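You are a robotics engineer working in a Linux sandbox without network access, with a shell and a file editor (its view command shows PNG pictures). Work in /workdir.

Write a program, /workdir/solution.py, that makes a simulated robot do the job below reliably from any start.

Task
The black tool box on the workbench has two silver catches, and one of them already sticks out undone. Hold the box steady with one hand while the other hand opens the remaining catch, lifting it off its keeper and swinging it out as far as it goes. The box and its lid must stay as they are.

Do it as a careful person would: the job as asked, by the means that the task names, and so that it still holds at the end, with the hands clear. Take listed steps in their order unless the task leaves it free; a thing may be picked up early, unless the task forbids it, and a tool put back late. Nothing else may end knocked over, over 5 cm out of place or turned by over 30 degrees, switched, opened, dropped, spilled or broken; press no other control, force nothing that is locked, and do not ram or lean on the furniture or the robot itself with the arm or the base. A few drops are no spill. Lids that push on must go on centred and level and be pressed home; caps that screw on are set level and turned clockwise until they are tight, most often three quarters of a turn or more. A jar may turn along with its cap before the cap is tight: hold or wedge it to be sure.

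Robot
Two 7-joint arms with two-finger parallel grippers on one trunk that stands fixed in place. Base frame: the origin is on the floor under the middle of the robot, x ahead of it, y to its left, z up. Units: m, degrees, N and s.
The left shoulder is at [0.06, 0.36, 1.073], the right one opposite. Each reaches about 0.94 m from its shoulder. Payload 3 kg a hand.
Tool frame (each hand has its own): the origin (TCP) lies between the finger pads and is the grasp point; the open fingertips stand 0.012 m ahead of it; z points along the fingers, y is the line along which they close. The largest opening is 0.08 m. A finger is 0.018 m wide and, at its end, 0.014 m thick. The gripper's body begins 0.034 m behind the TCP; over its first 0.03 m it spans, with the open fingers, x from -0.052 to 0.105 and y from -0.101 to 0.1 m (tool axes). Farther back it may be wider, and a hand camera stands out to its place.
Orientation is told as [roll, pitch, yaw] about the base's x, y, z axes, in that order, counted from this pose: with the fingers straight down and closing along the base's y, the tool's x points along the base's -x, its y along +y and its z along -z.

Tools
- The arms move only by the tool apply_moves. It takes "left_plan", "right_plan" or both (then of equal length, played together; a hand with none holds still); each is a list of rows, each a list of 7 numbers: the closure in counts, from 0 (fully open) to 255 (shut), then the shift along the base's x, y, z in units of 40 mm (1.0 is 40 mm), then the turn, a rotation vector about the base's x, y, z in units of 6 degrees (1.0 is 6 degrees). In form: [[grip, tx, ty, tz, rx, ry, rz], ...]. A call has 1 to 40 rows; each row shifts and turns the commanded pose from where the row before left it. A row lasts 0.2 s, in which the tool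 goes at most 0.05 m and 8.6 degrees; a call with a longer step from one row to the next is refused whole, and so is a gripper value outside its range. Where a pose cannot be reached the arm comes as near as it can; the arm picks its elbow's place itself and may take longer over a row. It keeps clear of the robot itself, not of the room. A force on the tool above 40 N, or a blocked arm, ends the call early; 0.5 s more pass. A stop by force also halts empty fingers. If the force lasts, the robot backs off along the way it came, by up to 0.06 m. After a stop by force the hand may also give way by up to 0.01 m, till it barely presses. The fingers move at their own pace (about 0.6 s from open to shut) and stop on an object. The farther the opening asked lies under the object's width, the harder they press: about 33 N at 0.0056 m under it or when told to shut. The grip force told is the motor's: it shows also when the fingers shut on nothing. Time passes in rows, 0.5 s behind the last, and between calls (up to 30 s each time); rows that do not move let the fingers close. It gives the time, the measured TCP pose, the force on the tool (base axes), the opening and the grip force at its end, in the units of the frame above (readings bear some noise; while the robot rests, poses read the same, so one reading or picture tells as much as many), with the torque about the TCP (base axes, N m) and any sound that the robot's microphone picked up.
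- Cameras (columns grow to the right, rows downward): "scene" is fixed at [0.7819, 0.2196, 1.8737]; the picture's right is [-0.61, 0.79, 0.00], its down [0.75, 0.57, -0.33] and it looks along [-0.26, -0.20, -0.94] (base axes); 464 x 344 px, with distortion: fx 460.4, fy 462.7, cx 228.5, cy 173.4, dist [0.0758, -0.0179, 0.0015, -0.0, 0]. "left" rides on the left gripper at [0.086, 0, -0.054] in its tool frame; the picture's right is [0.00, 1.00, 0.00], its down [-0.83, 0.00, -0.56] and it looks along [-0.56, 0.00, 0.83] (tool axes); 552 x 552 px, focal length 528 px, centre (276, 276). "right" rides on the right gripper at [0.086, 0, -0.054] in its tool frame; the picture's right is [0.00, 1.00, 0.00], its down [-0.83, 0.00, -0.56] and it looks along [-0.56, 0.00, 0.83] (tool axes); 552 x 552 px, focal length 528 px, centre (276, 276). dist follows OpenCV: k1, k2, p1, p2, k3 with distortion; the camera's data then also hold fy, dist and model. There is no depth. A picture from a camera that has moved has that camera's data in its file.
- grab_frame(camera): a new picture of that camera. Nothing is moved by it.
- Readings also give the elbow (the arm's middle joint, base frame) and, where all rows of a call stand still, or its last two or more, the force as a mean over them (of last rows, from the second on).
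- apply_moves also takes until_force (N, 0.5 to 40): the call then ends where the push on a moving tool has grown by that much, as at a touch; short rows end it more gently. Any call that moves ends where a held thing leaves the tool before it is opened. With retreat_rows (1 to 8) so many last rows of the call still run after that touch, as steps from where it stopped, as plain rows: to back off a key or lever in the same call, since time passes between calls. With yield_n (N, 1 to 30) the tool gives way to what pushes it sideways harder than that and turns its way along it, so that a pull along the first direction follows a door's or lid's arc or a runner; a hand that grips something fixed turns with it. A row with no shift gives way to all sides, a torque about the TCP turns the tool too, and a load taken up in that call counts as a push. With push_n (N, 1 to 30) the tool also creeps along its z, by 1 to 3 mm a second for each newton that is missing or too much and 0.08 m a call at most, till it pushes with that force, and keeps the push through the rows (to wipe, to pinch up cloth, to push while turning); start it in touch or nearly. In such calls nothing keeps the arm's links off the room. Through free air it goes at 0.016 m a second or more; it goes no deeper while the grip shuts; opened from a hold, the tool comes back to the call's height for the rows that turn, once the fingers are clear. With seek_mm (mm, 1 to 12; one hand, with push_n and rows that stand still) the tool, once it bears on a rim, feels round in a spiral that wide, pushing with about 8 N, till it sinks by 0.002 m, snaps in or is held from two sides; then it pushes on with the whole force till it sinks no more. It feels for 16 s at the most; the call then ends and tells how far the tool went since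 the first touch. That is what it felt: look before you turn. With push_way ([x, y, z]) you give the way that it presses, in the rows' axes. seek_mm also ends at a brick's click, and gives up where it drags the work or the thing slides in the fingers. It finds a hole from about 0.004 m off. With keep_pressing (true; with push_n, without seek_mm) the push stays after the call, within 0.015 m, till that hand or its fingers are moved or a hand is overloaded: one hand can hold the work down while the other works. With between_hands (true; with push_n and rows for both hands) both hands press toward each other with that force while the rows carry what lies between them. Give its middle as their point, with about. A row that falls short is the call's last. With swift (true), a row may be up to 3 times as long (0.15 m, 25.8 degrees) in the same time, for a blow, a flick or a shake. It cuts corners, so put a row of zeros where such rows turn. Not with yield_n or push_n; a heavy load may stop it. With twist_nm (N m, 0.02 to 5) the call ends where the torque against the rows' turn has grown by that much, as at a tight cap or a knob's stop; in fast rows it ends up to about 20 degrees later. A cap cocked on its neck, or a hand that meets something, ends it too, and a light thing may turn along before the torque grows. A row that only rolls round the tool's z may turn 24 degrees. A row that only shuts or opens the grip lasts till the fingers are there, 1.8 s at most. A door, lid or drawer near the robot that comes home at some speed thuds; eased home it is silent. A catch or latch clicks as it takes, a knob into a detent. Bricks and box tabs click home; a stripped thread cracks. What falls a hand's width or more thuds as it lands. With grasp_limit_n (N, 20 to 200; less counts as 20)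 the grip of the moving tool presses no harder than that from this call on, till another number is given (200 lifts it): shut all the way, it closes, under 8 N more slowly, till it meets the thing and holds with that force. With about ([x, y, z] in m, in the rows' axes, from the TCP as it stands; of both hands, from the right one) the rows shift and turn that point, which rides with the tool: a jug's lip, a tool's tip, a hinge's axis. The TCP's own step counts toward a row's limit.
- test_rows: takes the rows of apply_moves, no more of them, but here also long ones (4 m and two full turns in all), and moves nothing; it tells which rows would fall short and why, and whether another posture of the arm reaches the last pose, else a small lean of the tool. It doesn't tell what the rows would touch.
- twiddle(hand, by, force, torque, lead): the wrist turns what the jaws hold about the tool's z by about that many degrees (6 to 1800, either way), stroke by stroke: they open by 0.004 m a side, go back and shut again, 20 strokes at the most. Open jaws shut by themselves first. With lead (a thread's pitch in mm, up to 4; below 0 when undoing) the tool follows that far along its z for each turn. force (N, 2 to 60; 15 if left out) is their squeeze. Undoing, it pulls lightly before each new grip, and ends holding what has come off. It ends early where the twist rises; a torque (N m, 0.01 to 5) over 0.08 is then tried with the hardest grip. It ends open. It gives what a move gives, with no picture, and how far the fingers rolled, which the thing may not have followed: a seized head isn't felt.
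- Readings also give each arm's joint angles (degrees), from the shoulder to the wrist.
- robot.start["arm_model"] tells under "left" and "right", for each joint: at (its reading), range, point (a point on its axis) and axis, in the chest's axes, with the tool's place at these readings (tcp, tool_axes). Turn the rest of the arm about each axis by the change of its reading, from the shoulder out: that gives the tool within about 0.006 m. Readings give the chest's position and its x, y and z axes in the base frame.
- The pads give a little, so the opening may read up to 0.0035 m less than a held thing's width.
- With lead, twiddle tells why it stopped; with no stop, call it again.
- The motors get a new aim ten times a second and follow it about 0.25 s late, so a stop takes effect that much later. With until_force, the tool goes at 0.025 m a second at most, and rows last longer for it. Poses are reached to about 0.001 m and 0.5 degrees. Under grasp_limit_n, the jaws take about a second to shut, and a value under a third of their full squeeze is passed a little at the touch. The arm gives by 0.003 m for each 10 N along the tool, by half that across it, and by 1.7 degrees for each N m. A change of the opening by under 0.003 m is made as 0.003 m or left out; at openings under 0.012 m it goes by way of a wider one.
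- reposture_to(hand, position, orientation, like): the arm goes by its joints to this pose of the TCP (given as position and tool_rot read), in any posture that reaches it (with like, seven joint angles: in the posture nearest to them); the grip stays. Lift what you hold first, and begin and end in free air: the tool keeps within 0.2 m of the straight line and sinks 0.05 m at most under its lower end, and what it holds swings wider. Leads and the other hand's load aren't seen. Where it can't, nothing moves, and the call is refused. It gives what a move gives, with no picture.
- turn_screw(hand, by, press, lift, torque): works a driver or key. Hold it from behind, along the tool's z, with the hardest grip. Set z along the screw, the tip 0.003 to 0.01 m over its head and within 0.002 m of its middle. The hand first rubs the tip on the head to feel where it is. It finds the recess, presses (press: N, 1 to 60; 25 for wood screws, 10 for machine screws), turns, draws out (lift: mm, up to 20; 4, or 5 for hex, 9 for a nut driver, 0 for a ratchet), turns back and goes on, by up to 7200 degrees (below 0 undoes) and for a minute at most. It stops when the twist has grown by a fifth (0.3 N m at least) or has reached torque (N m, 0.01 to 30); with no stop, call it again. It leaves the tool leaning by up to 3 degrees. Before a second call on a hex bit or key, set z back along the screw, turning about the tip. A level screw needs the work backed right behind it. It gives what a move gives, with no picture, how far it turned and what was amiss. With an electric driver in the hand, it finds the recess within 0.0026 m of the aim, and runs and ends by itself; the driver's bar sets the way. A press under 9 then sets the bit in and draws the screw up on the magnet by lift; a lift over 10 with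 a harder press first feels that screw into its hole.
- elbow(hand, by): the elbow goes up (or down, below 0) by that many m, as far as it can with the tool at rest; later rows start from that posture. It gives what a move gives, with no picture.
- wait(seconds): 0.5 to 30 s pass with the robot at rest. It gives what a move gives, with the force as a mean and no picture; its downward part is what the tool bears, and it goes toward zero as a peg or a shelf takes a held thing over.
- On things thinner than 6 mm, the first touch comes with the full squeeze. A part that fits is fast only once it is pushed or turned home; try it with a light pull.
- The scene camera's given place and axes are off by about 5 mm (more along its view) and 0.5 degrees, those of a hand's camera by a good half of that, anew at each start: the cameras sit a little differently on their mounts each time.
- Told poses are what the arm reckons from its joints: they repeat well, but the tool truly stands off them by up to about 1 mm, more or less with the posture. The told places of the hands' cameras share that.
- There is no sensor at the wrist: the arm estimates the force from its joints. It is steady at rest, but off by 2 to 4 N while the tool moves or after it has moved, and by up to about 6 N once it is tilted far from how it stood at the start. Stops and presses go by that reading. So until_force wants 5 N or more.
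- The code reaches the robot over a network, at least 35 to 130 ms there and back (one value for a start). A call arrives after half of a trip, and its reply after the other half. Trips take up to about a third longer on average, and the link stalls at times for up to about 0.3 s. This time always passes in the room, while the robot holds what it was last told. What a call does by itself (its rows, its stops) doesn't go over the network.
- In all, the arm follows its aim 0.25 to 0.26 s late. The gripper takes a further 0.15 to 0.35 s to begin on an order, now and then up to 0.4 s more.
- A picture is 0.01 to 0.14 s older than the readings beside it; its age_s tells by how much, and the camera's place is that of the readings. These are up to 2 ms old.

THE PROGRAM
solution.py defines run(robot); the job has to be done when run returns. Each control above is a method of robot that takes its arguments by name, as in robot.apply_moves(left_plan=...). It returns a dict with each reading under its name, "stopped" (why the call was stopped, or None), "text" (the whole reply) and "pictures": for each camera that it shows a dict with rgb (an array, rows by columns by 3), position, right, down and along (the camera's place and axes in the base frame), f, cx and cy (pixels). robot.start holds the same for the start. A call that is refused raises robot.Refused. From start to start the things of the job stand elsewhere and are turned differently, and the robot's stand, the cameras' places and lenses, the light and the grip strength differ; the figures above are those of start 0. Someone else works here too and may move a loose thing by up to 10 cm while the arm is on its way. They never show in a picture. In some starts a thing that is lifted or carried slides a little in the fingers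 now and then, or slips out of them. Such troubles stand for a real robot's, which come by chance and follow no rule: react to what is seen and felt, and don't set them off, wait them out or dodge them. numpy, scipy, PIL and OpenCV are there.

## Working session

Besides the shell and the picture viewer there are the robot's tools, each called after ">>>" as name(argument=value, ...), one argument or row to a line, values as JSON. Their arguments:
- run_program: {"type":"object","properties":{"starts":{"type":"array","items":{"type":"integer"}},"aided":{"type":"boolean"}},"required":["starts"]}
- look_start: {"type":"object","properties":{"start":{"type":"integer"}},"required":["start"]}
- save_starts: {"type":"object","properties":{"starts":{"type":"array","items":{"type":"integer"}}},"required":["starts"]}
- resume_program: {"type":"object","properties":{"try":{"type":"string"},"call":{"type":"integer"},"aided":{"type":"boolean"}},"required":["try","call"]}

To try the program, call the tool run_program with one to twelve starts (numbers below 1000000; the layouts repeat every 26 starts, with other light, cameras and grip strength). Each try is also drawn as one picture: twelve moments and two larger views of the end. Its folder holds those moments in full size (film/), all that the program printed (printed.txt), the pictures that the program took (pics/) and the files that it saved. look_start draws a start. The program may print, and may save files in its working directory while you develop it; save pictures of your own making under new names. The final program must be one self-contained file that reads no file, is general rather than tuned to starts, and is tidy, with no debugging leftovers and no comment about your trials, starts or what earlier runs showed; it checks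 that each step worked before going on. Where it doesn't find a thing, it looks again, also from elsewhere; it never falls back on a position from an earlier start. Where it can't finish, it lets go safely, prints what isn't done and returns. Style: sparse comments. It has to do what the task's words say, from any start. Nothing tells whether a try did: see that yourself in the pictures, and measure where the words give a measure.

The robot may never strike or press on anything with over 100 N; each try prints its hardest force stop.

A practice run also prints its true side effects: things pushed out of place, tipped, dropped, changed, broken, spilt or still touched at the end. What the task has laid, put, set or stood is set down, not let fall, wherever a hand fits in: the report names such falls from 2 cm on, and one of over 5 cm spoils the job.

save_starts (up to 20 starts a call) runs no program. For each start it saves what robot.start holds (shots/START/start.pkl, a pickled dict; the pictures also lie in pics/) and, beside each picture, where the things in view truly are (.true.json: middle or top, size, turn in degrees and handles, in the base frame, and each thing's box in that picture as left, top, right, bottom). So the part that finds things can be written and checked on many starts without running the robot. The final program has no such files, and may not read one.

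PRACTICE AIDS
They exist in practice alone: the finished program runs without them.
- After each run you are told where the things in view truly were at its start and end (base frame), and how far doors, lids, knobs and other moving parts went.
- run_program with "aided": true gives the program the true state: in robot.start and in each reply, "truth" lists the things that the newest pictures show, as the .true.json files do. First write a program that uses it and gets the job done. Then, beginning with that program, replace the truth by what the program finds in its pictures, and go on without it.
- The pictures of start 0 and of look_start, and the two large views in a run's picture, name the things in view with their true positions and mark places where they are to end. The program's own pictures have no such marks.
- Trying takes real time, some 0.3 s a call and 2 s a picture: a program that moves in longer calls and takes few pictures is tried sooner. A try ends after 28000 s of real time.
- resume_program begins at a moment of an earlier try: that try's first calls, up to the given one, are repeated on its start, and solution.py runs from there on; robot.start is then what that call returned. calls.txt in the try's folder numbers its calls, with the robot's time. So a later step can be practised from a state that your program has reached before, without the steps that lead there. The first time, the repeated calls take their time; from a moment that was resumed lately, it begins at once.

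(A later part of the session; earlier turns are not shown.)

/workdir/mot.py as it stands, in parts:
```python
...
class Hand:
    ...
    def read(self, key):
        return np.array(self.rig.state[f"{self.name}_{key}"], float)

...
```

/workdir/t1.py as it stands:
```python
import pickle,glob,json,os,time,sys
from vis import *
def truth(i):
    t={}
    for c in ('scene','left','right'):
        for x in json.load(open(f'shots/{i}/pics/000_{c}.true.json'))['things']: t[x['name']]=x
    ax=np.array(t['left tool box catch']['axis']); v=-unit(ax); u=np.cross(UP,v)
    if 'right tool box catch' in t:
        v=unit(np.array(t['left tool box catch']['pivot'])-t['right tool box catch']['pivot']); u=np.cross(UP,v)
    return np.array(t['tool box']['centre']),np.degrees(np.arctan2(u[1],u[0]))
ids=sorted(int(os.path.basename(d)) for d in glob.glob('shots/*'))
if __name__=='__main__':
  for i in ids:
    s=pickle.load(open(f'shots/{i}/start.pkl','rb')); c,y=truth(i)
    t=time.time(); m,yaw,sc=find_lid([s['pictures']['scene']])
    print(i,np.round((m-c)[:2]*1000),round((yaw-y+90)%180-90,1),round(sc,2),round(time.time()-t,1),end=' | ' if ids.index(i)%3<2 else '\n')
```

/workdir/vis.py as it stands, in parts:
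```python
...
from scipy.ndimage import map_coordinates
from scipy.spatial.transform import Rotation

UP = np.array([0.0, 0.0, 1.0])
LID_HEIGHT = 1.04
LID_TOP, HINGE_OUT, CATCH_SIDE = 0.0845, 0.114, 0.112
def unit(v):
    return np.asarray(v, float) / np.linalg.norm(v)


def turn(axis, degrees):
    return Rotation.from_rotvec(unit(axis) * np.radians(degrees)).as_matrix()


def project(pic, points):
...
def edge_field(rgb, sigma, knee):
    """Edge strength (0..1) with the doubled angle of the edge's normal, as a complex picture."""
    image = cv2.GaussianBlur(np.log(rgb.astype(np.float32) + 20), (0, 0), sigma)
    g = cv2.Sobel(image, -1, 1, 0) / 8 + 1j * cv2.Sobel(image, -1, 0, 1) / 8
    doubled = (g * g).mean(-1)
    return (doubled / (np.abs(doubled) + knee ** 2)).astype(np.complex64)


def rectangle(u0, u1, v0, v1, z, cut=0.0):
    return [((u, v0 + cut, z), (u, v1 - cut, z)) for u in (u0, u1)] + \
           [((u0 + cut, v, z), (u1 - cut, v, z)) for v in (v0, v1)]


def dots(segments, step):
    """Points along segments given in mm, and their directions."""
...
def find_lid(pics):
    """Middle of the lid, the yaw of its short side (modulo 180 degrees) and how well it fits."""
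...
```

```bash
cd /workdir; cat > fine.py <<'E'


# Catch frame, mm: origin on the hinge, x out of the box's front, y along the hinge, z up.
LEVER = [((5.5, -19, -4), (8.5, 19, 59.5)),
         ((-3.3, -19, 56.5), (5.5, 19, 59.5)),
         ((8.5, -14, 56.5), (17.2, 14, 59.5))]
KEEPER = ((-11, -16, 49), (1, 16, 55))


def block_edges(low, high):
    corners = [np.where([k & 1, k & 2, k & 4], high, low) for k in range(8)]
    return [(corners[k], corners[k | bit]) for k in range(8) for bit in (1, 2, 4) if not k & bit]


def hidden(points, eye, blocks):
    ray = eye - points
    ray = np.where(abs(ray) < 1e-9, 1e-9, ray)
    out = np.zeros(len(points), bool)
    for low, high in blocks:
        a, b = ((np.array(low) + 0.2) / 1000 - points) / ray, ((np.array(high) - 0.2) / 1000 - points) / ray
        out |= np.minimum(a, b).max(1).clip(0) < np.maximum(a, b).min(1)
    return out


class Catch:
    """Hinge place, the yaw of the box's front, the end of the box (+-1) and the opening angle."""

    def __init__(self, hinge, yaw, side, angle=0.0, score=0.0):
        self.hinge, self.yaw, self.side, self.angle, self.score = hinge, yaw, side, angle, score
        self.axes = turn(UP, yaw)
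        self.out, self.along = self.axes[:, 0], self.axes[:, 1]

    def fixed(self, x, y, z):
        return self.hinge + self.axes @ [x, y, z]

    def moving(self, x, z, angle):
        return self.hinge + turn(self.along, angle) @ self.axes @ [x, 0, z]

    def outline(self, eye, step):
        """Visible edge points in the catch frame: of the lever as if shut, then of the fixed parts."""
        eye = (eye - self.hinge) @ self.axes
        swing = turn([0, 1, 0], self.angle)
        y0, y1 = sorted((-14 * self.side, 65 * self.side))
        lever = dots([e for block in LEVER for e in block_edges(*block)], step)
        keeper = dots(block_edges(*KEEPER), step)
        lid = dots(rectangle(-176, -50, y0, y1, 85, 8)[1:] + [((-10, -60, 27.5), (-10, 60, 27.5))], 3 * step)
        fixed = [np.vstack(x) for x in zip(keeper, lid)]
        wall = [KEEPER, ((-200, -100, -96), (-12, 100, 70))]
        keep = ~(hidden(lever[0], eye @ swing, LEVER) | hidden(lever[0] @ swing.T, eye, wall))
        lever = [x[keep] for x in lever]
        keep = ~(hidden(fixed[0] @ swing, eye @ swing, LEVER) | hidden(fixed[0], eye, wall))
        return lever, [x[keep] for x in fixed]

    def place(self, outline):
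        swing = turn([0, 1, 0], self.angle)
        points, ways = (np.vstack([a @ swing.T, b]) @ self.axes.T for a, b in zip(*outline))
        return points + self.hinge, ways


def support(pic, field, points, ways, shifts):
    """Mean edge evidence along the outline for each shift of it."""
    tangent = (project(pic, points + 0.001 * ways) - project(pic, points)) @ [1, 1j]
    weight = -np.conj(tangent) ** 2 / np.abs(tangent) / np.abs(tangent).sum()
    px = project(pic, points + shifts[:, None])
    return (map_coordinates(field, [px[..., 1], px[..., 0]], order=1) @ weight).real


def blurred(field, sigma):
    return cv2.GaussianBlur(field.real, (0, 0), sigma) + 1j * cv2.GaussianBlur(field.imag, (0, 0), sigma)


def polish(pic, field, catch, free):
    """Climbs to the best fit; free picks from x, y, z (mm), yaw and angle (degrees)."""
    outline = catch.outline(np.asarray(pic["position"]), 1.5)

    def varied(values):
        d = np.zeros(5)
        d[free] = values
        return Catch(catch.hinge + d[:3] / 1000, catch.yaw + d[3], catch.side, catch.angle + d[4])

    def cost(values):
        return -support(pic, field, *varied(values).place(outline), np.zeros((1, 3)))[0]

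    simplex = np.vstack([np.zeros(len(free)), 1.5 * np.eye(len(free))])
    best = minimize(cost, simplex[0], method="Nelder-Mead",
                    options={"initial_simplex": simplex, "xatol": 0.05, "fatol": 1e-4})
    catch = varied(best.x)
    catch.score = -best.fun
    return catch


def find_catch(pic, guess, reach, angles=range(0, 101, 10), free=(0, 1, 3, 4)):
    field = edge_field(np.asarray(pic["rgb"]), 0.8, 0.06)
    soft = blurred(field, 2.0)
    steps = np.arange(-reach, reach + 1e-6, 0.0015)
    shifts = np.stack(np.meshgrid(steps, steps, [0.0]), -1).reshape(-1, 3)
    seeds = []
    for angle in angles:
        seed = Catch(guess.hinge, guess.yaw, guess.side, angle)
        scores = support(pic, soft, *seed.place(seed.outline(np.asarray(pic["position"]), 3)), shifts)
        seeds.append(Catch(guess.hinge + shifts[scores.argmax()], guess.yaw, guess.side, angle, scores.max()))
    seeds.sort(key=lambda c: -c.score)
    fits = [polish(pic, field, polish(pic, soft, seed, list(free)), list(free)) for seed in seeds[:3]]
    return max(fits, key=lambda c: c.score)
E
sed -i 's/^from scipy.spatial/from scipy.optimize import minimize\nfrom scipy.spatial/' vis.py
cat > t2.py <<'E'
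import pickle,glob,time,sys
exec(open('vis.py').read()+open('fine.py').read())
def true_catch(t):
    P=np.array(t['left tool box catch']['pivot']); v=unit(P-t['right tool box catch']['pivot']) if 'right tool box catch' in t else -unit(t['left tool box catch']['axis'])
    u=np.cross(UP,v); return Catch(P,np.degrees(np.arctan2(u[1],u[0])),-1)
def draw(pic,c,half=110,k=2):
    px=project(pic,c.place(c.outline(pic['position'],1.5))[0])
    m=project(pic,c.moving(0,0.02,c.angle)).astype(int); x0,y0=np.clip(m-half,0,552-2*half)
    im=cv2.resize(pic['rgb'][y0:y0+2*half,x0:x0+2*half,::-1],None,fx=k,fy=k,interpolation=cv2.INTER_CUBIC)
    for p in px: cv2.circle(im,tuple(np.round((p-[x0,y0]+0.5)*k-0.5).astype(int)),1,(0,0,255),-1)
    return im
if __name__=='__main__':
  rng=np.random.default_rng(0); ims=[]
  for f in sorted(glob.glob('runs/00[67]*/shots.pkl')):
    o=pickle.load(open(f,'rb')); T=true_catch(o['truth']); line=f.split('/')[1][4:]
    for k in ('v0','v-35','v35','open'):
        g=Catch(T.hinge+[*rng.uniform(-.02,.02,2),0],T.yaw+rng.uniform(-2,2),-1); t=time.time()
        c=find_catch(o[k],g,0.03,free=(0,1,2,3,4))
        line+=f' | {np.round((c.hinge-T.hinge)@T.axes*1000,1)} y{c.yaw-T.yaw:.1f} a{c.angle:.1f} s{c.score:.2f}'
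        if len(ims)<8: ims.append(draw(o[k],c))
    print(line,round(time.time()-t,1))
  cv2.imwrite('m.png',np.vstack([np.hstack(ims[:4]),np.hstack(ims[4:8])]))
E
python3 t2.py
```

```text
start7 | [2.1 5.6 4.3] y0.2 a-0.2 s0.69 | [4.2 3.9 2.8] y0.1 a-0.3 s0.61 | [-2.4  4.7  2.4] y0.6 a-0.2 s0.67 | [-7.   6.3 -1.1] y-0.0 a108.9 s0.58 0.7
start13 | [ 0.9 -1.4 -2.6] y0.1 a-0.2 s0.58 | [-0.  -1.8 -2.7] y-0.4 a-0.1 s0.59 | [ 0.1 -1.7 -5. ] y0.3 a-0.1 s0.54 | [-0.3 -1.3 -2.8] y-0.5 a105.8 s0.65 0.7
start16 | [-0.9 -1.  -6.4] y0.1 a-0.1 s0.61 | [-1.1 -0.1 -6.6] y-0.2 a0.0 s0.61 | [-1.8 -2.3 -8.6] y0.5 a-0.2 s0.63 | [-0.7 -0.6 -5.9] y-0.2 a104.7 s0.65 0.6
start21 | [-2.5  1.3 -2.1] y-0.2 a0.1 s0.64 | [-2.5  3.3 -4.2] y-0.8 a-0.3 s0.59 | [-3.1 -1.  -3.7] y0.3 a-0.2 s0.63 | [-3.7  0.1 -2.2] y-0.3 a106.6 s0.70 0.6
start3 | [1.7 0.3 0.9] y0.5 a-0.2 s0.64 | [ 2.1 -0.6  1.3] y0.3 a-0.4 s0.59 | [ 0.3 -0.  -0.2] y0.6 a-0.2 s0.55 | [4.7 0.3 3.7] y0.3 a104.5 s0.70 0.7
start8 | [ 0.3 -0.5 -2.6] y0.1 a-0.3 s0.68 | [ 0.6 -0.7 -2.3] y-0.1 a-0.4 s0.63 | [ 0.2 -0.5 -3. ] y0.4 a0.1 s0.64 | [ 1.3 -0.8 -0.3] y0.2 a105.1 s0.69 0.8
start9 | [ 0.1 -0.3  2.3] y0.0 a-0.1 s0.64 | [ 0.5 -0.   2.3] y0.1 a-0.2 s0.61 | [-0.2 -1.7  0.2] y0.8 a-0.3 s0.68 | [ 0.6 -0.8  3.3] y0.1 a105.0 s0.68 0.7
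```

View /workdir/m.png

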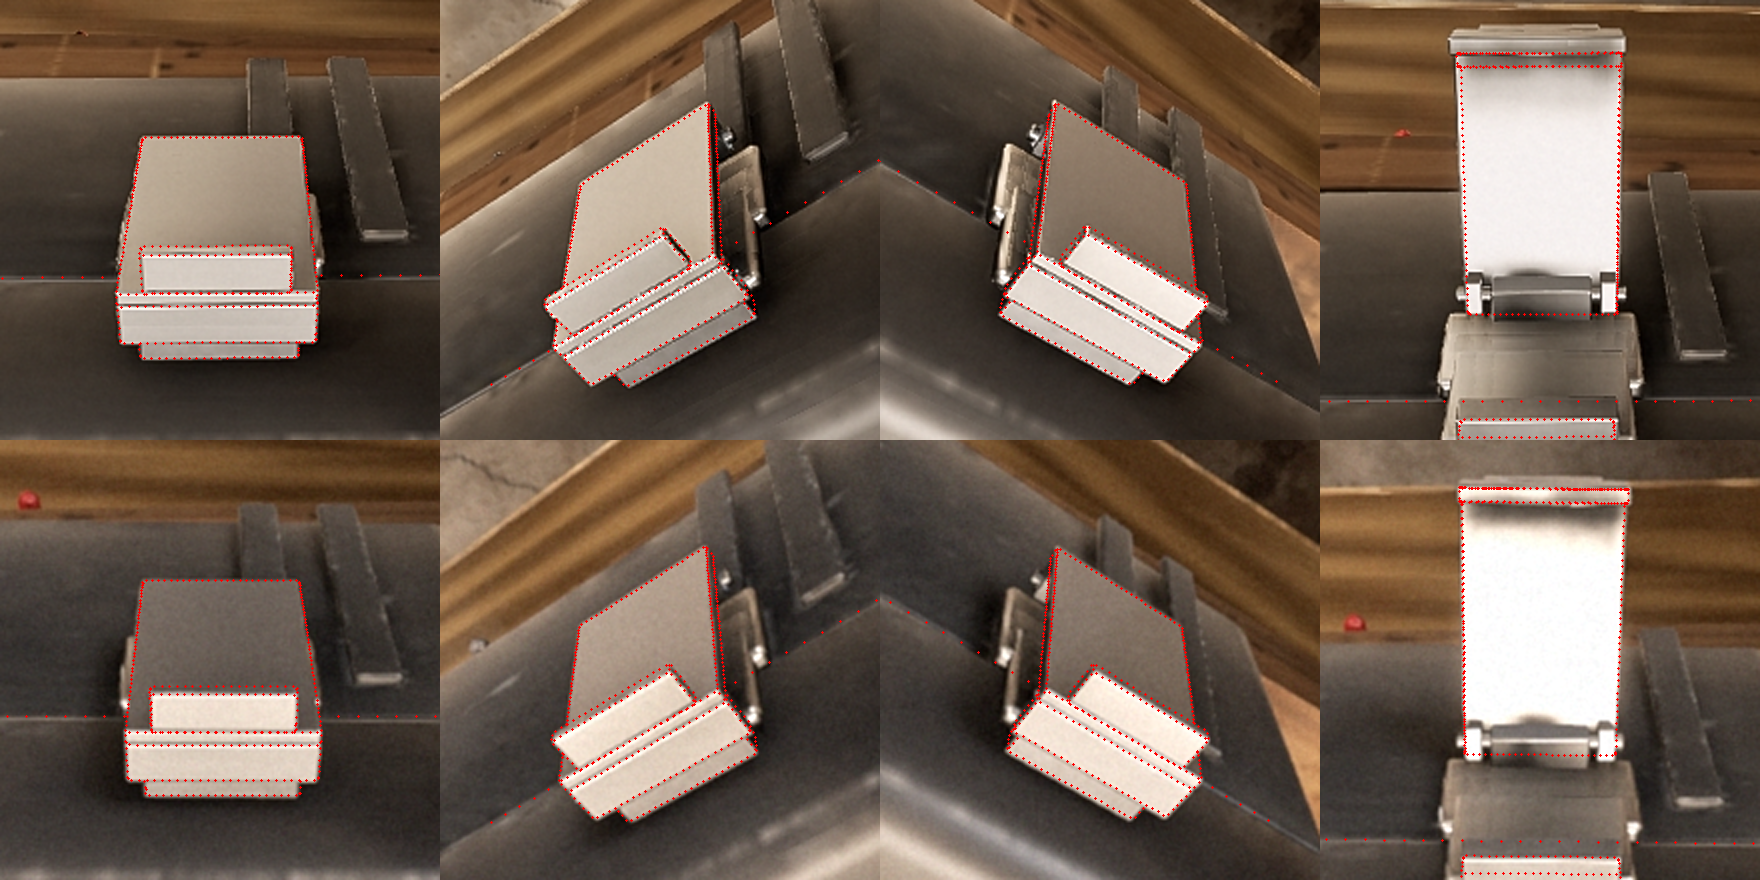

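```bash
cd /workdir; cat > t3.py <<'E'
from t2 import *
ims=[]
def dr(pic,c,half,k):
    px=project(pic,c.place(c.outline(pic['position'],2.5))[0])
    m=project(pic,c.fixed(0.018,0,0.018)).astype(int); x0,y0=np.clip(m-half,0,552-2*half)
    im=cv2.resize(pic['rgb'][y0:y0+2*half,x0:x0+2*half,::-1],(600,600),interpolation=cv2.INTER_CUBIC); k=300/half
    for p in px: cv2.circle(im,tuple(np.round((p-[x0,y0]+0.5)*k-0.5).astype(int)),1,(0,0,255),-1)
    return im
for s in (9,16,3):
    o=pickle.load(open(f'runs/007_start{s}/shots.pkl','rb')); T=true_catch(o['truth'])
    c=find_catch(o['held'],T,0.01,[0],free=(0,1,2,3)); c.angle=100
    ims.append(dr(o['open'],c,125,3))
o=dict(pickle.load(open('runs/004_start0/shots.pkl','rb')))
for n in ('h45','h40'):
    ims.append(dr(o[n],Catch(np.array([0.566,-0.015,0.956]),180,1,100),90,3))
import json
p=json.load(open('runs/004_start0/pics/062_left.json')); p={k:np.array(v) if isinstance(v,list) else v for k,v in p.items()}; p['rgb']=cv2.imread('runs/004_start0/pics/062_left.png')[:,:,::-1]
ims.append(dr(p,Catch(np.array([0.567,0.209,0.956]),180,-1,98.7),145,3))
cv2.imwrite('m.png',np.vstack([np.hstack(ims[:3]),np.hstack(ims[3:6])]))
E
python3 t3.py
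```

```text
(no output)
```

View /workdir/m.png

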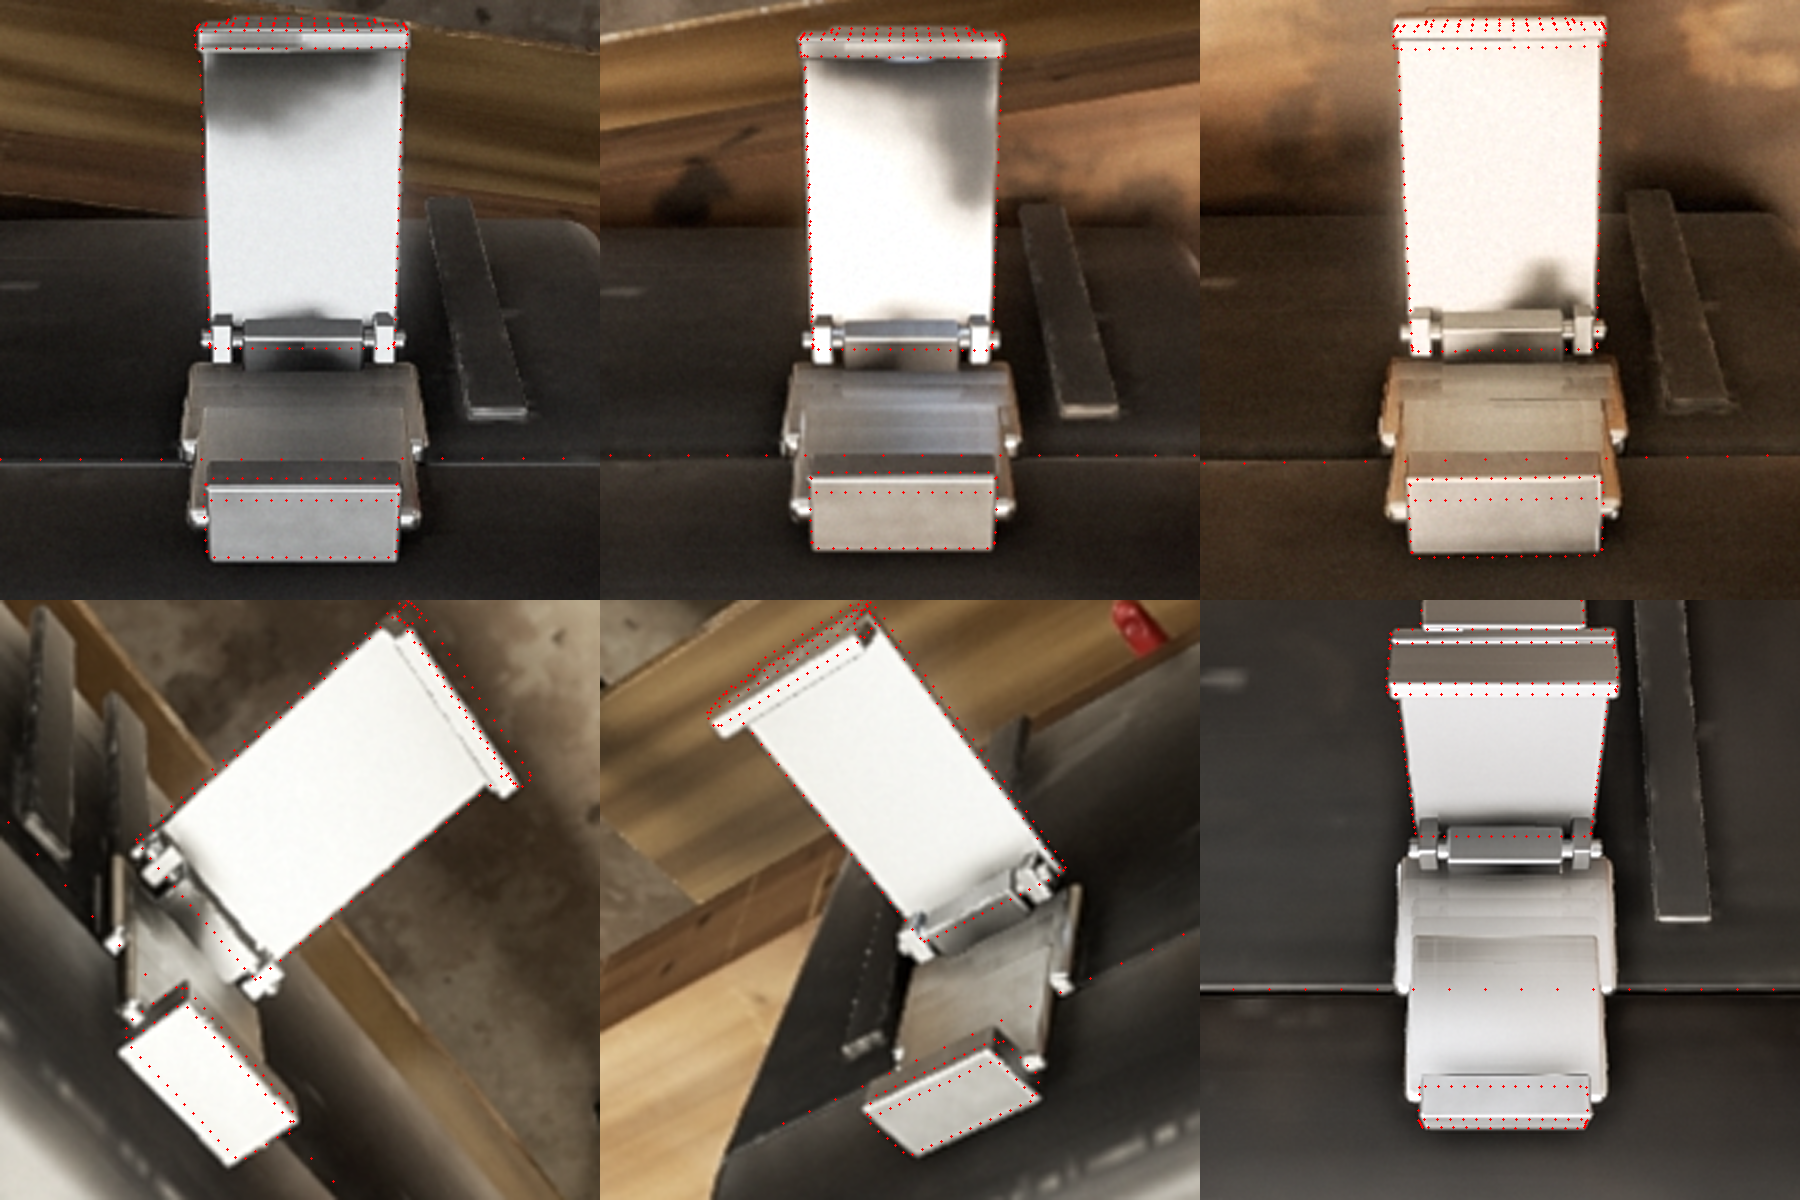

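```bash
cd /workdir; cat > fine.py <<'E'


# Catch frame, mm: origin on the hinge, x out of the box's front, y along the hinge, z up.
LEVER = [((5.5, -19, -4), (8.5, 19, 59.5)),
         ((-3.3, -19, 56.5), (5.5, 19, 59.5)),
         ((8.5, -14, 56.5), (17.2, 14, 59.5))]
KEEPER = ((-11, -16, 47), (4, 16, 55))
KNUCKLE = ((-9, -11, -4), (3.5, 11, 4))
BODY = ((-200, -100, -96), (-12, 100, 76))


def block_edges(low, high):
    corners = [np.where([k & 1, k & 2, k & 4], high, low) for k in range(8)]
    return [(corners[k], corners[k | bit]) for k in range(8) for bit in (1, 2, 4) if not k & bit]


def hidden(points, eye, blocks):
    ray = eye - points
    ray = np.where(abs(ray) < 1e-9, 1e-9, ray)
    out = np.zeros(len(points), bool)
    for low, high in blocks:
        a = ((np.array(low) + 0.2) / 1000 - points) / ray
        b = ((np.array(high) - 0.2) / 1000 - points) / ray
        out |= np.minimum(a, b).max(1).clip(0) < np.maximum(a, b).min(1)
    return out


class Catch:
    """The hinge's place, the yaw of the box's front, which end of the box (+-1), the lever's angle."""

    def __init__(self, hinge, yaw, side, angle=0.0, score=0.0):
        self.hinge, self.yaw, self.side, self.angle, self.score = hinge, yaw, side, angle, score
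        self.axes = turn(UP, yaw)
        self.out, self.along = self.axes[:, 0], self.axes[:, 1]

    def at(self, x, y, z, angle=0.0):
        return self.hinge + turn(self.along, angle) @ self.axes @ [x, y, z]

    def moved(self, shift, yaw=0.0, angle=0.0):
        return Catch(self.hinge + shift, self.yaw + yaw, self.side, self.angle + angle, self.score)

    def carry(self, vectors, on_lever):
        swung = vectors @ turn([0, 1, 0], self.angle).T
        return np.where(on_lever[:, None], swung, vectors) @ self.axes.T


class Outline:
    """The edges of a catch and of the lid beside it that a picture should show."""

    def __init__(self, catch, pic, step):
        panel = rectangle(-176, -50, *sorted((-14 * catch.side, 65 * catch.side)), 85, 8)
        seam = [((-10, -60, 27), (-10, 60, 27))]
        parts = [dots([e for block in LEVER for e in block_edges(*block)], step),
                 dots(block_edges(*KEEPER) + block_edges(*KNUCKLE), step),
                 dots(panel[1:] + seam, 3 * step)]
        points, ways = (np.vstack(x) for x in zip(*parts))
        on_lever = np.arange(len(points)) < len(parts[0][0])
        placed, eye = catch.carry(points, on_lever), np.asarray(pic["position"]) - catch.hinge
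        swung = turn(catch.along, catch.angle) @ catch.axes
        px = project(pic, placed + catch.hinge)
        keep = ((px > 0) & (px < np.shape(pic["rgb"])[1::-1])).all(1)
        keep &= ~hidden(placed @ swung, eye @ swung, LEVER)
        keep &= ~hidden(placed @ catch.axes, eye @ catch.axes, [KEEPER, KNUCKLE, BODY])
        self.pic, self.points, self.ways, self.on_lever = pic, points[keep], ways[keep], on_lever[keep]

        # Edges that fall together in the picture share one vote.
        px = px[keep] @ [1, 1j]
        ahead = placed[keep] + catch.hinge + step / 1000 * catch.carry(self.ways, self.on_lever)
        tangent = project(pic, ahead) @ [1, 1j] - px + 1e-9
        length = abs(tangent)
        offset = (px[:, None] - px) / (tangent / length)
        near = np.exp(-0.5 * ((offset.imag / 1.5) ** 2 + (offset.real / np.maximum(length, 1.5)) ** 2))
        crowd = (near * length).sum(1) / np.maximum(length, 1.5) / 2.5
        vote = length / np.maximum(crowd, 1)
        self.weights = -np.conj(tangent / length) ** 2 * vote / max(vote.sum(), 1)

    def support(self, field, catch, shifts=np.zeros((1, 3))):
        px = project(self.pic, catch.carry(self.points, self.on_lever) + catch.hinge + shifts[:, None])
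        return (map_coordinates(field, [px[..., 1], px[..., 0]], order=1) @ self.weights).real


def edge_fields(pic):
    sharp = edge_field(np.asarray(pic["rgb"]), 0.8, 0.06)
    return sharp, cv2.GaussianBlur(sharp.real, (0, 0), 2) + 1j * cv2.GaussianBlur(sharp.imag, (0, 0), 2)


def best_shift(pic, field, catch, reach):
    steps = np.arange(-reach, reach + 1e-6, 0.0015)
    shifts = np.stack(np.meshgrid(steps, steps, [0.0]), -1).reshape(-1, 3)
    scores = Outline(catch, pic, 3).support(field, catch, shifts)
    catch = catch.moved(shifts[scores.argmax()])
    catch.score = scores.max()
    return catch


def polish(pic, field, catch, free_height):
    outline = Outline(catch, pic, 1.5)

    def varied(d):
        return catch.moved(np.array([d[0], d[1], d[4] if free_height else 0]) / 1000, d[2], d[3])

    simplex = 1.5 * np.eye(5 + free_height, 4 + free_height, -1)
    best = minimize(lambda d: -outline.support(field, varied(d))[0], simplex[0], method="Nelder-Mead",
                    options={"initial_simplex": simplex, "xatol": 0.05, "fatol": 1e-4})
    catch = varied(best.x)
    catch.score = Outline(catch, pic, 1.5).support(field, catch)[0]
    return catch


def find_catch(pic, guess, reach, free_height=False):
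    sharp, soft = edge_fields(pic)
    seeds = [best_shift(pic, soft, Catch(guess.hinge, guess.yaw, guess.side, angle), reach)
             for angle in range(0, 101, 10)]
    seeds.sort(key=lambda c: -c.score)
    fits = [polish(pic, sharp, polish(pic, soft, seed, free_height), free_height) for seed in seeds[:3]]
    return max(fits, key=lambda c: c.score)


def catch_guesses(pics, middle, yaw):
    """The four places beside the lid where the shut catch may be, the likeliest first."""
    fields = [edge_fields(pic)[0] for pic in pics]

    def spot(front, side, angle):
        catch = Catch(middle + turn(UP, front) @ [HINGE_OUT, side * CATCH_SIDE, -LID_TOP], front, side, angle)
        catch.score = max(best_shift(pic, field, catch, 0.009).score for pic, field in zip(pics, fields))
        return catch

    guesses = []
    for front in (yaw, yaw + 180):
        for side in (-1, 1):
            guesses.append(spot(front, side, 0))
            guesses[-1].score += spot(front, -side, FULL_SWING).score
    return sorted(guesses, key=lambda c: -c.score)
E
sed -i 's/^LID_HEIGHT = 1.04/LID_HEIGHT = 1.04\nFULL_SWING = 100.0/' vis.py
cat > t2.py <<'E'
import pickle,glob,time,sys
exec(open('vis.py').read()+open('fine.py').read())
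def true_catch(t):
    P=np.array(t['left tool box catch']['pivot']); v=unit(P-t['right tool box catch']['pivot']) if 'right tool box catch' in t else -unit(t['left tool box catch']['axis'])
    u=np.cross(UP,v); return Catch(P,np.degrees(np.arctan2(u[1],u[0])),-1)
if __name__=='__main__':
  rng=np.random.default_rng(0); ims=[]
  for f in sorted(glob.glob('runs/00[67]*/shots.pkl')):
    o=pickle.load(open(f,'rb')); T=true_catch(o['truth']); line=f.split('/')[1][4:]
    g=Catch(T.hinge+[*rng.uniform(-.02,.02,2),rng.uniform(-.01,.01)],T.yaw+rng.uniform(-2,2),-1); t=time.time()
    c=find_catch(o['v0'],g,0.035,True); cs=[c]+[find_catch(o[k],c,0.009) for k in ('v-35','v35')]
    A=np.vstack([np.hstack([np.eye(2),turn(UP,a)[:2,:2]]) for a in (0,-35,35)]); b=np.hstack([x.hinge[:2] for x in cs])
    x=np.linalg.lstsq(A,b,rcond=None)[0]
    op=find_catch(o['open'],c,0.009)
    far=find_catch(o['v0'],T.moved(np.array([0.03,0.07,0])),0.035,True); far2=find_catch(o['v0'],T.moved(np.array([-0.06,0.0,0])),0.035,True)
    print(line,'raw',np.round((c.hinge-T.hinge)@T.axes*1000,1),'cal',np.round((x[:2]-T.hinge[:2])@T.axes[:2,:2]*1000,1),'res',np.round(abs(A@x-b).max()*1000,1),'yaw',[round(k.yaw-T.yaw,1) for k in cs],'ang',[round(k.angle,1) for k in cs+[op]],'s',[round(k.score,2) for k in cs+[op,far,far2]],round(time.time()-t,1))
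E
python3 t2.py | sed 's/np.float64//g; s/[()]//g'
cat > t4.py <<'E'
from t2 import *
from t1 import truth,ids
for i in ids:
    s=pickle.load(open(f'shots/{i}/start.pkl','rb')); c,y=truth(i); p=[s['pictures']['scene']]
    m,yaw,sc=find_lid(p); g=catch_guesses(p,m,yaw)
    ok=[k.side==-1 and abs((k.yaw-y+180)%360-180)<10 for k in g].index(True)
    print(i,ok,' '.join(f'{k.score:.2f}' for k in g),end=' | ' if ids.index(i)%4<3 else '\n')
E
python3 t4.py
```

```text
start7 raw [1.9 5.6 4.1] cal [ 0.2 -0.2] res 0.2 yaw [0.1, 0.0, 0.6] ang [-0.2, -0.1, 0.2, 103.3] s [0.69, 0.62, 0.68, 0.56, 0.22, 0.24] 2.9
start13 raw [ 1.3 -1.5 -1.9] cal [-0.1 -0.3] res 0.0 yaw [0.2, -0.5, 0.2] ang [-0.0, -0.0, 0.1, 98.5] s [0.59, 0.61, 0.58, 0.56, 0.19, 0.31] 2.7
start16 raw [-0.3 -1.1 -5.4] cal [ 0.  -0.7] res 0.1 yaw [0.3, -0.3, 0.4] ang [-0.1, 0.1, 0.0, 99.0] s [0.6, 0.62, 0.64, 0.63, 0.21, 0.24] 3.1
start21 raw [-2.8  1.3 -2.7] cal [0.1 0.3] res 0.1 yaw [-0.2, -0.8, 0.2] ang [-0.0, -0.0, 0.1, 106.3] s [0.63, 0.62, 0.65, 0.62, 0.2, 0.21] 2.9
start3 raw [2.4 0.3 1.8] cal [ 0.7 -0.9] res 0.2 yaw [1.0, 1.3, 0.5] ang [-0.3, -0.5, -0.0, 104.5] s [0.66, 0.6, 0.59, 0.59, 0.22, 0.33] 3.0
start8 raw [ 0.7 -0.6 -2. ] cal [ 0.2 -0.4] res 0.1 yaw [0.8, -0.1, 0.4] ang [-0.4, -0.3, 0.1, 105.5] s [0.67, 0.65, 0.65, 0.64, 0.22, 0.35] 3.5
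start9 raw [ 0.1 -0.3  2.3] cal [ 1.2 -0.3] res 0.2 yaw [0.0, 0.2, 0.7] ang [-0.1, -0.2, -0.0, 105.2] s [0.65, 0.64, 0.69, 0.65, 0.19, 0.21] 3.1
0 0 0.77 0.69 0.66 0.53 | 1 0 0.79 0.56 0.41 0.37 | 2 0 0.97 0.60 0.57 0.52 | 3 0 0.76 0.38 0.34 0.23
4 0 0.81 0.60 0.44 0.39 | 5 0 0.58 0.57 0.49 0.35 | 6 0 0.97 0.58 0.58 0.47 | 7 0 0.67 0.45 0.45 0.40
8 1 0.80 0.76 0.68 0.52 | 9 0 0.76 0.68 0.66 0.58 | 10 0 0.58 0.40 0.35 0.28 | 11 0 0.79 0.56 0.55 0.54
12 0 0.58 0.37 0.33 0.32 | 13 0 0.48 0.39 0.33 0.29 | 14 0 0.86 0.44 0.43 0.42 | 15 0 0.78 0.53 0.52 0.36
16 0 0.77 0.56 0.40 0.36 | 17 1 0.70 0.59 0.56 0.51 | 18 0 0.73 0.55 0.42 0.37 | 19 0 0.63 0.52 0.43 0.36
20 0 0.65 0.50 0.39 0.34 | 21 0 0.65 0.49 0.32 0.21 | 22 2 0.62 0.54 0.48 0.36 | 23 1 0.66 0.60 0.58 0.51
24 0 0.72 0.48 0.44 0.31 | 25 1 0.64 0.62 0.60 0.45 | 28 0 0.67 0.44 0.34 0.31 | 29 0 0.96 0.55 0.36 0.26
30 0 0.79 0.60 0.52 0.43 | 31 0 0.83 0.62 0.61 0.60 | 35 0 0.78 0.72 0.63 0.61 | 37 0 0.81 0.61 0.55 0.51
38 0 0.91 0.49 0.45 0.41 | 39 0 0.51 0.47 0.45 0.36 | 40 0 0.79 0.41 0.39 0.31 | 46 0 0.34 0.27 0.25 0.25
48 3 0.73 0.62 0.60 0.50 | 51 0 0.70 0.55 0.51 0.48 | 55 0 0.84 0.49 0.35 0.29 | 64 0 0.71 0.62 0.39 0.36
65 0 0.74 0.64 0.42 0.41 | 66 0 0.55 0.42 0.31 0.25 | 81 0 0.84 0.44 0.34 0.32 | 91 0 0.78 0.57 0.47 0.46
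92 0 0.97 0.65 0.52 0.36 | 107 0 0.85 0.59 0.53 0.47 | 
```

```bash
cd /workdir; python3 - <<'E'
s=open('fine.py').read()
i=s.index('def catch_guesses')
s=s[:i]+'''def gleam(pic, catch, x0, x1):
    """How much brighter a strip on top of the catch is than what lies to both sides of it."""
    grey = np.asarray(pic["rgb"]).min(-1) / 255
    x, y = np.meshgrid(np.linspace(x0, x1, 6), np.linspace(-0.012, 0.012, 7))
    strip = catch.hinge + np.stack([x, y, np.full_like(x, 0.058)], -1).reshape(-1, 3) @ catch.axes.T
    shifts = np.array([[dx, dy, 0] for dx in np.arange(-2, 3) for dy in np.arange(-3, 4)]) * 0.002
    means = []
    for beside in (0, -0.038, 0.038):
        px = project(pic, strip + (shifts + [0, beside, 0])[:, None] @ catch.axes.T)
        means.append(map_coordinates(grey, [px[..., 1], px[..., 0]], order=1).mean(1))
    return (means[0] - np.maximum(*means[1:])).max()


def catch_guesses(pics, middle, yaw):
    """The four places beside the lid where the shut catch may be, the likeliest first."""
    guesses = []
    for front in (yaw, yaw + 180):
        pair = [Catch(middle + turn(UP, front) @ [HINGE_OUT, side * CATCH_SIDE, -LID_TOP], front, side)
                for side in (-1, 1)]
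        for shut, undone in (pair, pair[::-1]):
            shut.score = (max(gleam(pic, shut, -0.006, 0.016) for pic in pics)
                          + max(gleam(pic, undone, -0.006, 0.002) for pic in pics))
            guesses.append(shut)
    return sorted(guesses, key=lambda c: -c.score)
'''
open('fine.py','w').write(s)
E
python3 t4.py
```

```text
0 0 0.90 0.85 0.08 -0.02 | 1 0 1.29 1.15 0.01 0.00 | 2 0 1.22 1.09 0.01 -0.04 | 3 0 1.52 1.36 -0.04 -0.05
4 0 1.15 1.03 0.02 0.01 | 5 1 0.43 0.35 -0.00 -0.03 | 6 0 1.72 1.50 0.01 -0.03 | 7 0 1.04 0.93 -0.00 -0.01
8 1 0.67 0.64 -0.03 -0.04 | 9 0 1.20 1.04 0.00 -0.01 | 10 1 0.46 0.41 -0.02 -0.02 | 11 0 1.75 1.67 0.03 0.02
12 0 1.06 1.04 -0.01 -0.01 | 13 0 0.67 0.65 0.00 -0.01 | 14 0 1.17 1.14 0.21 -0.08 | 15 1 0.67 0.61 0.04 0.03
16 1 0.66 0.63 0.03 0.02 | 17 1 0.78 0.67 0.05 -0.02 | 18 0 0.92 0.91 -0.02 -0.04 | 19 1 0.65 0.45 0.05 0.02
20 0 1.22 1.07 0.05 0.02 | 21 1 0.41 0.26 0.03 0.01 | 22 0 0.59 0.48 0.02 0.02 | 23 0 0.87 0.69 0.01 -0.02
24 1 0.42 0.37 0.04 -0.00 | 25 1 0.97 0.84 0.03 0.02 | 28 0 0.58 0.53 -0.02 -0.02 | 29 0 1.36 1.16 -0.03 -0.04
30 0 1.58 1.41 0.02 0.01 | 31 0 0.80 0.70 0.04 0.02 | 35 0 0.81 0.74 -0.06 -0.10 | 37 0 1.68 1.44 0.01 0.01
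38 0 1.60 1.45 -0.00 -0.02 | 39 0 0.96 0.90 0.01 0.01 | 40 0 1.60 1.46 0.02 0.00 | 46 1 0.72 0.69 0.04 0.02
48 0 0.79 0.75 -0.00 -0.03 | 51 0 1.04 0.87 0.01 -0.05 | 55 0 1.56 1.23 0.13 0.10 | 64 0 1.23 1.12 0.02 0.01
65 0 0.83 0.76 -0.01 -0.02 | 66 1 0.61 0.58 -0.00 -0.01 | 81 0 1.21 0.92 0.01 0.00 | 91 0 1.27 1.10 0.00 -0.00
92 0 1.44 1.30 -0.01 -0.01 | 107 0 0.89 0.79 0.03 0.02 | 
```

```bash
cd /workdir; cat > t5.py <<'E'
from t2 import *
from t1 import truth,ids
R=[]
for i in ids:
    s=pickle.load(open(f'shots/{i}/start.pkl','rb')); c,y=truth(i); p=s['pictures']['scene']
    m,yaw,sc=find_lid([p])
    if abs((yaw-y+180)%360-180)>90: yaw+=180
    pair=[Catch(m+turn(UP,yaw)@[HINGE_OUT,side*CATCH_SIDE,-LID_TOP],yaw,side) for side in(-1,1)]
    f=edge_fields(p)[0]
    e=lambda c,a: best_shift(p,f,c.moved(0,0,a),0.009).score
    R.append([gleam(p,pair[0],a,b)-gleam(p,pair[1],a,b) for a,b in((-0.006,0.016),(0.004,0.016),(0.008,0.018),(0.0,0.02))]+[e(pair[0],0)-e(pair[1],0),e(pair[1],100)-e(pair[0],100)])
R=np.array(R); np.set_printoptions(precision=2,suppress=True,linewidth=200)
print((R>0).sum(0),len(R),R.min(0),np.median(R,0))
for w in ([0,0,0,0,1,1],[0,0,0,1,1,1],[1,0,0,0,1,1],[0,0,1,0,1,1],[1,0,0,0,0,1]):
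    x=R@w; print(w,np.sort(x)[:6],np.array(ids)[np.argsort(x)[:6]])
E
python3 t5.py
```

```text
[46 46 46 46 38 38] 46 [ 0.09  0.15  0.19  0.04 -0.04 -0.13] [0.47 0.45 0.49 0.44 0.08 0.15]
[0, 0, 0, 0, 1, 1] [-0.1  -0.02  0.03  0.08  0.09  0.09] [48 25 17 13 23 46]
[0, 0, 0, 1, 1, 1] [0.18 0.3  0.31 0.37 0.39 0.43] [64 11  4 65 23 37]
[1, 0, 0, 0, 1, 1] [0.21 0.31 0.36 0.37 0.4  0.42] [64  4 11 65 20 23]
[0, 0, 1, 0, 1, 1] [0.29 0.43 0.43 0.44 0.46 0.5 ] [64  4 65 11 17  0]
[1, 0, 0, 0, 0, 1] [0.23 0.26 0.28 0.33 0.34 0.35] [64 11 65  3  4 13]
```

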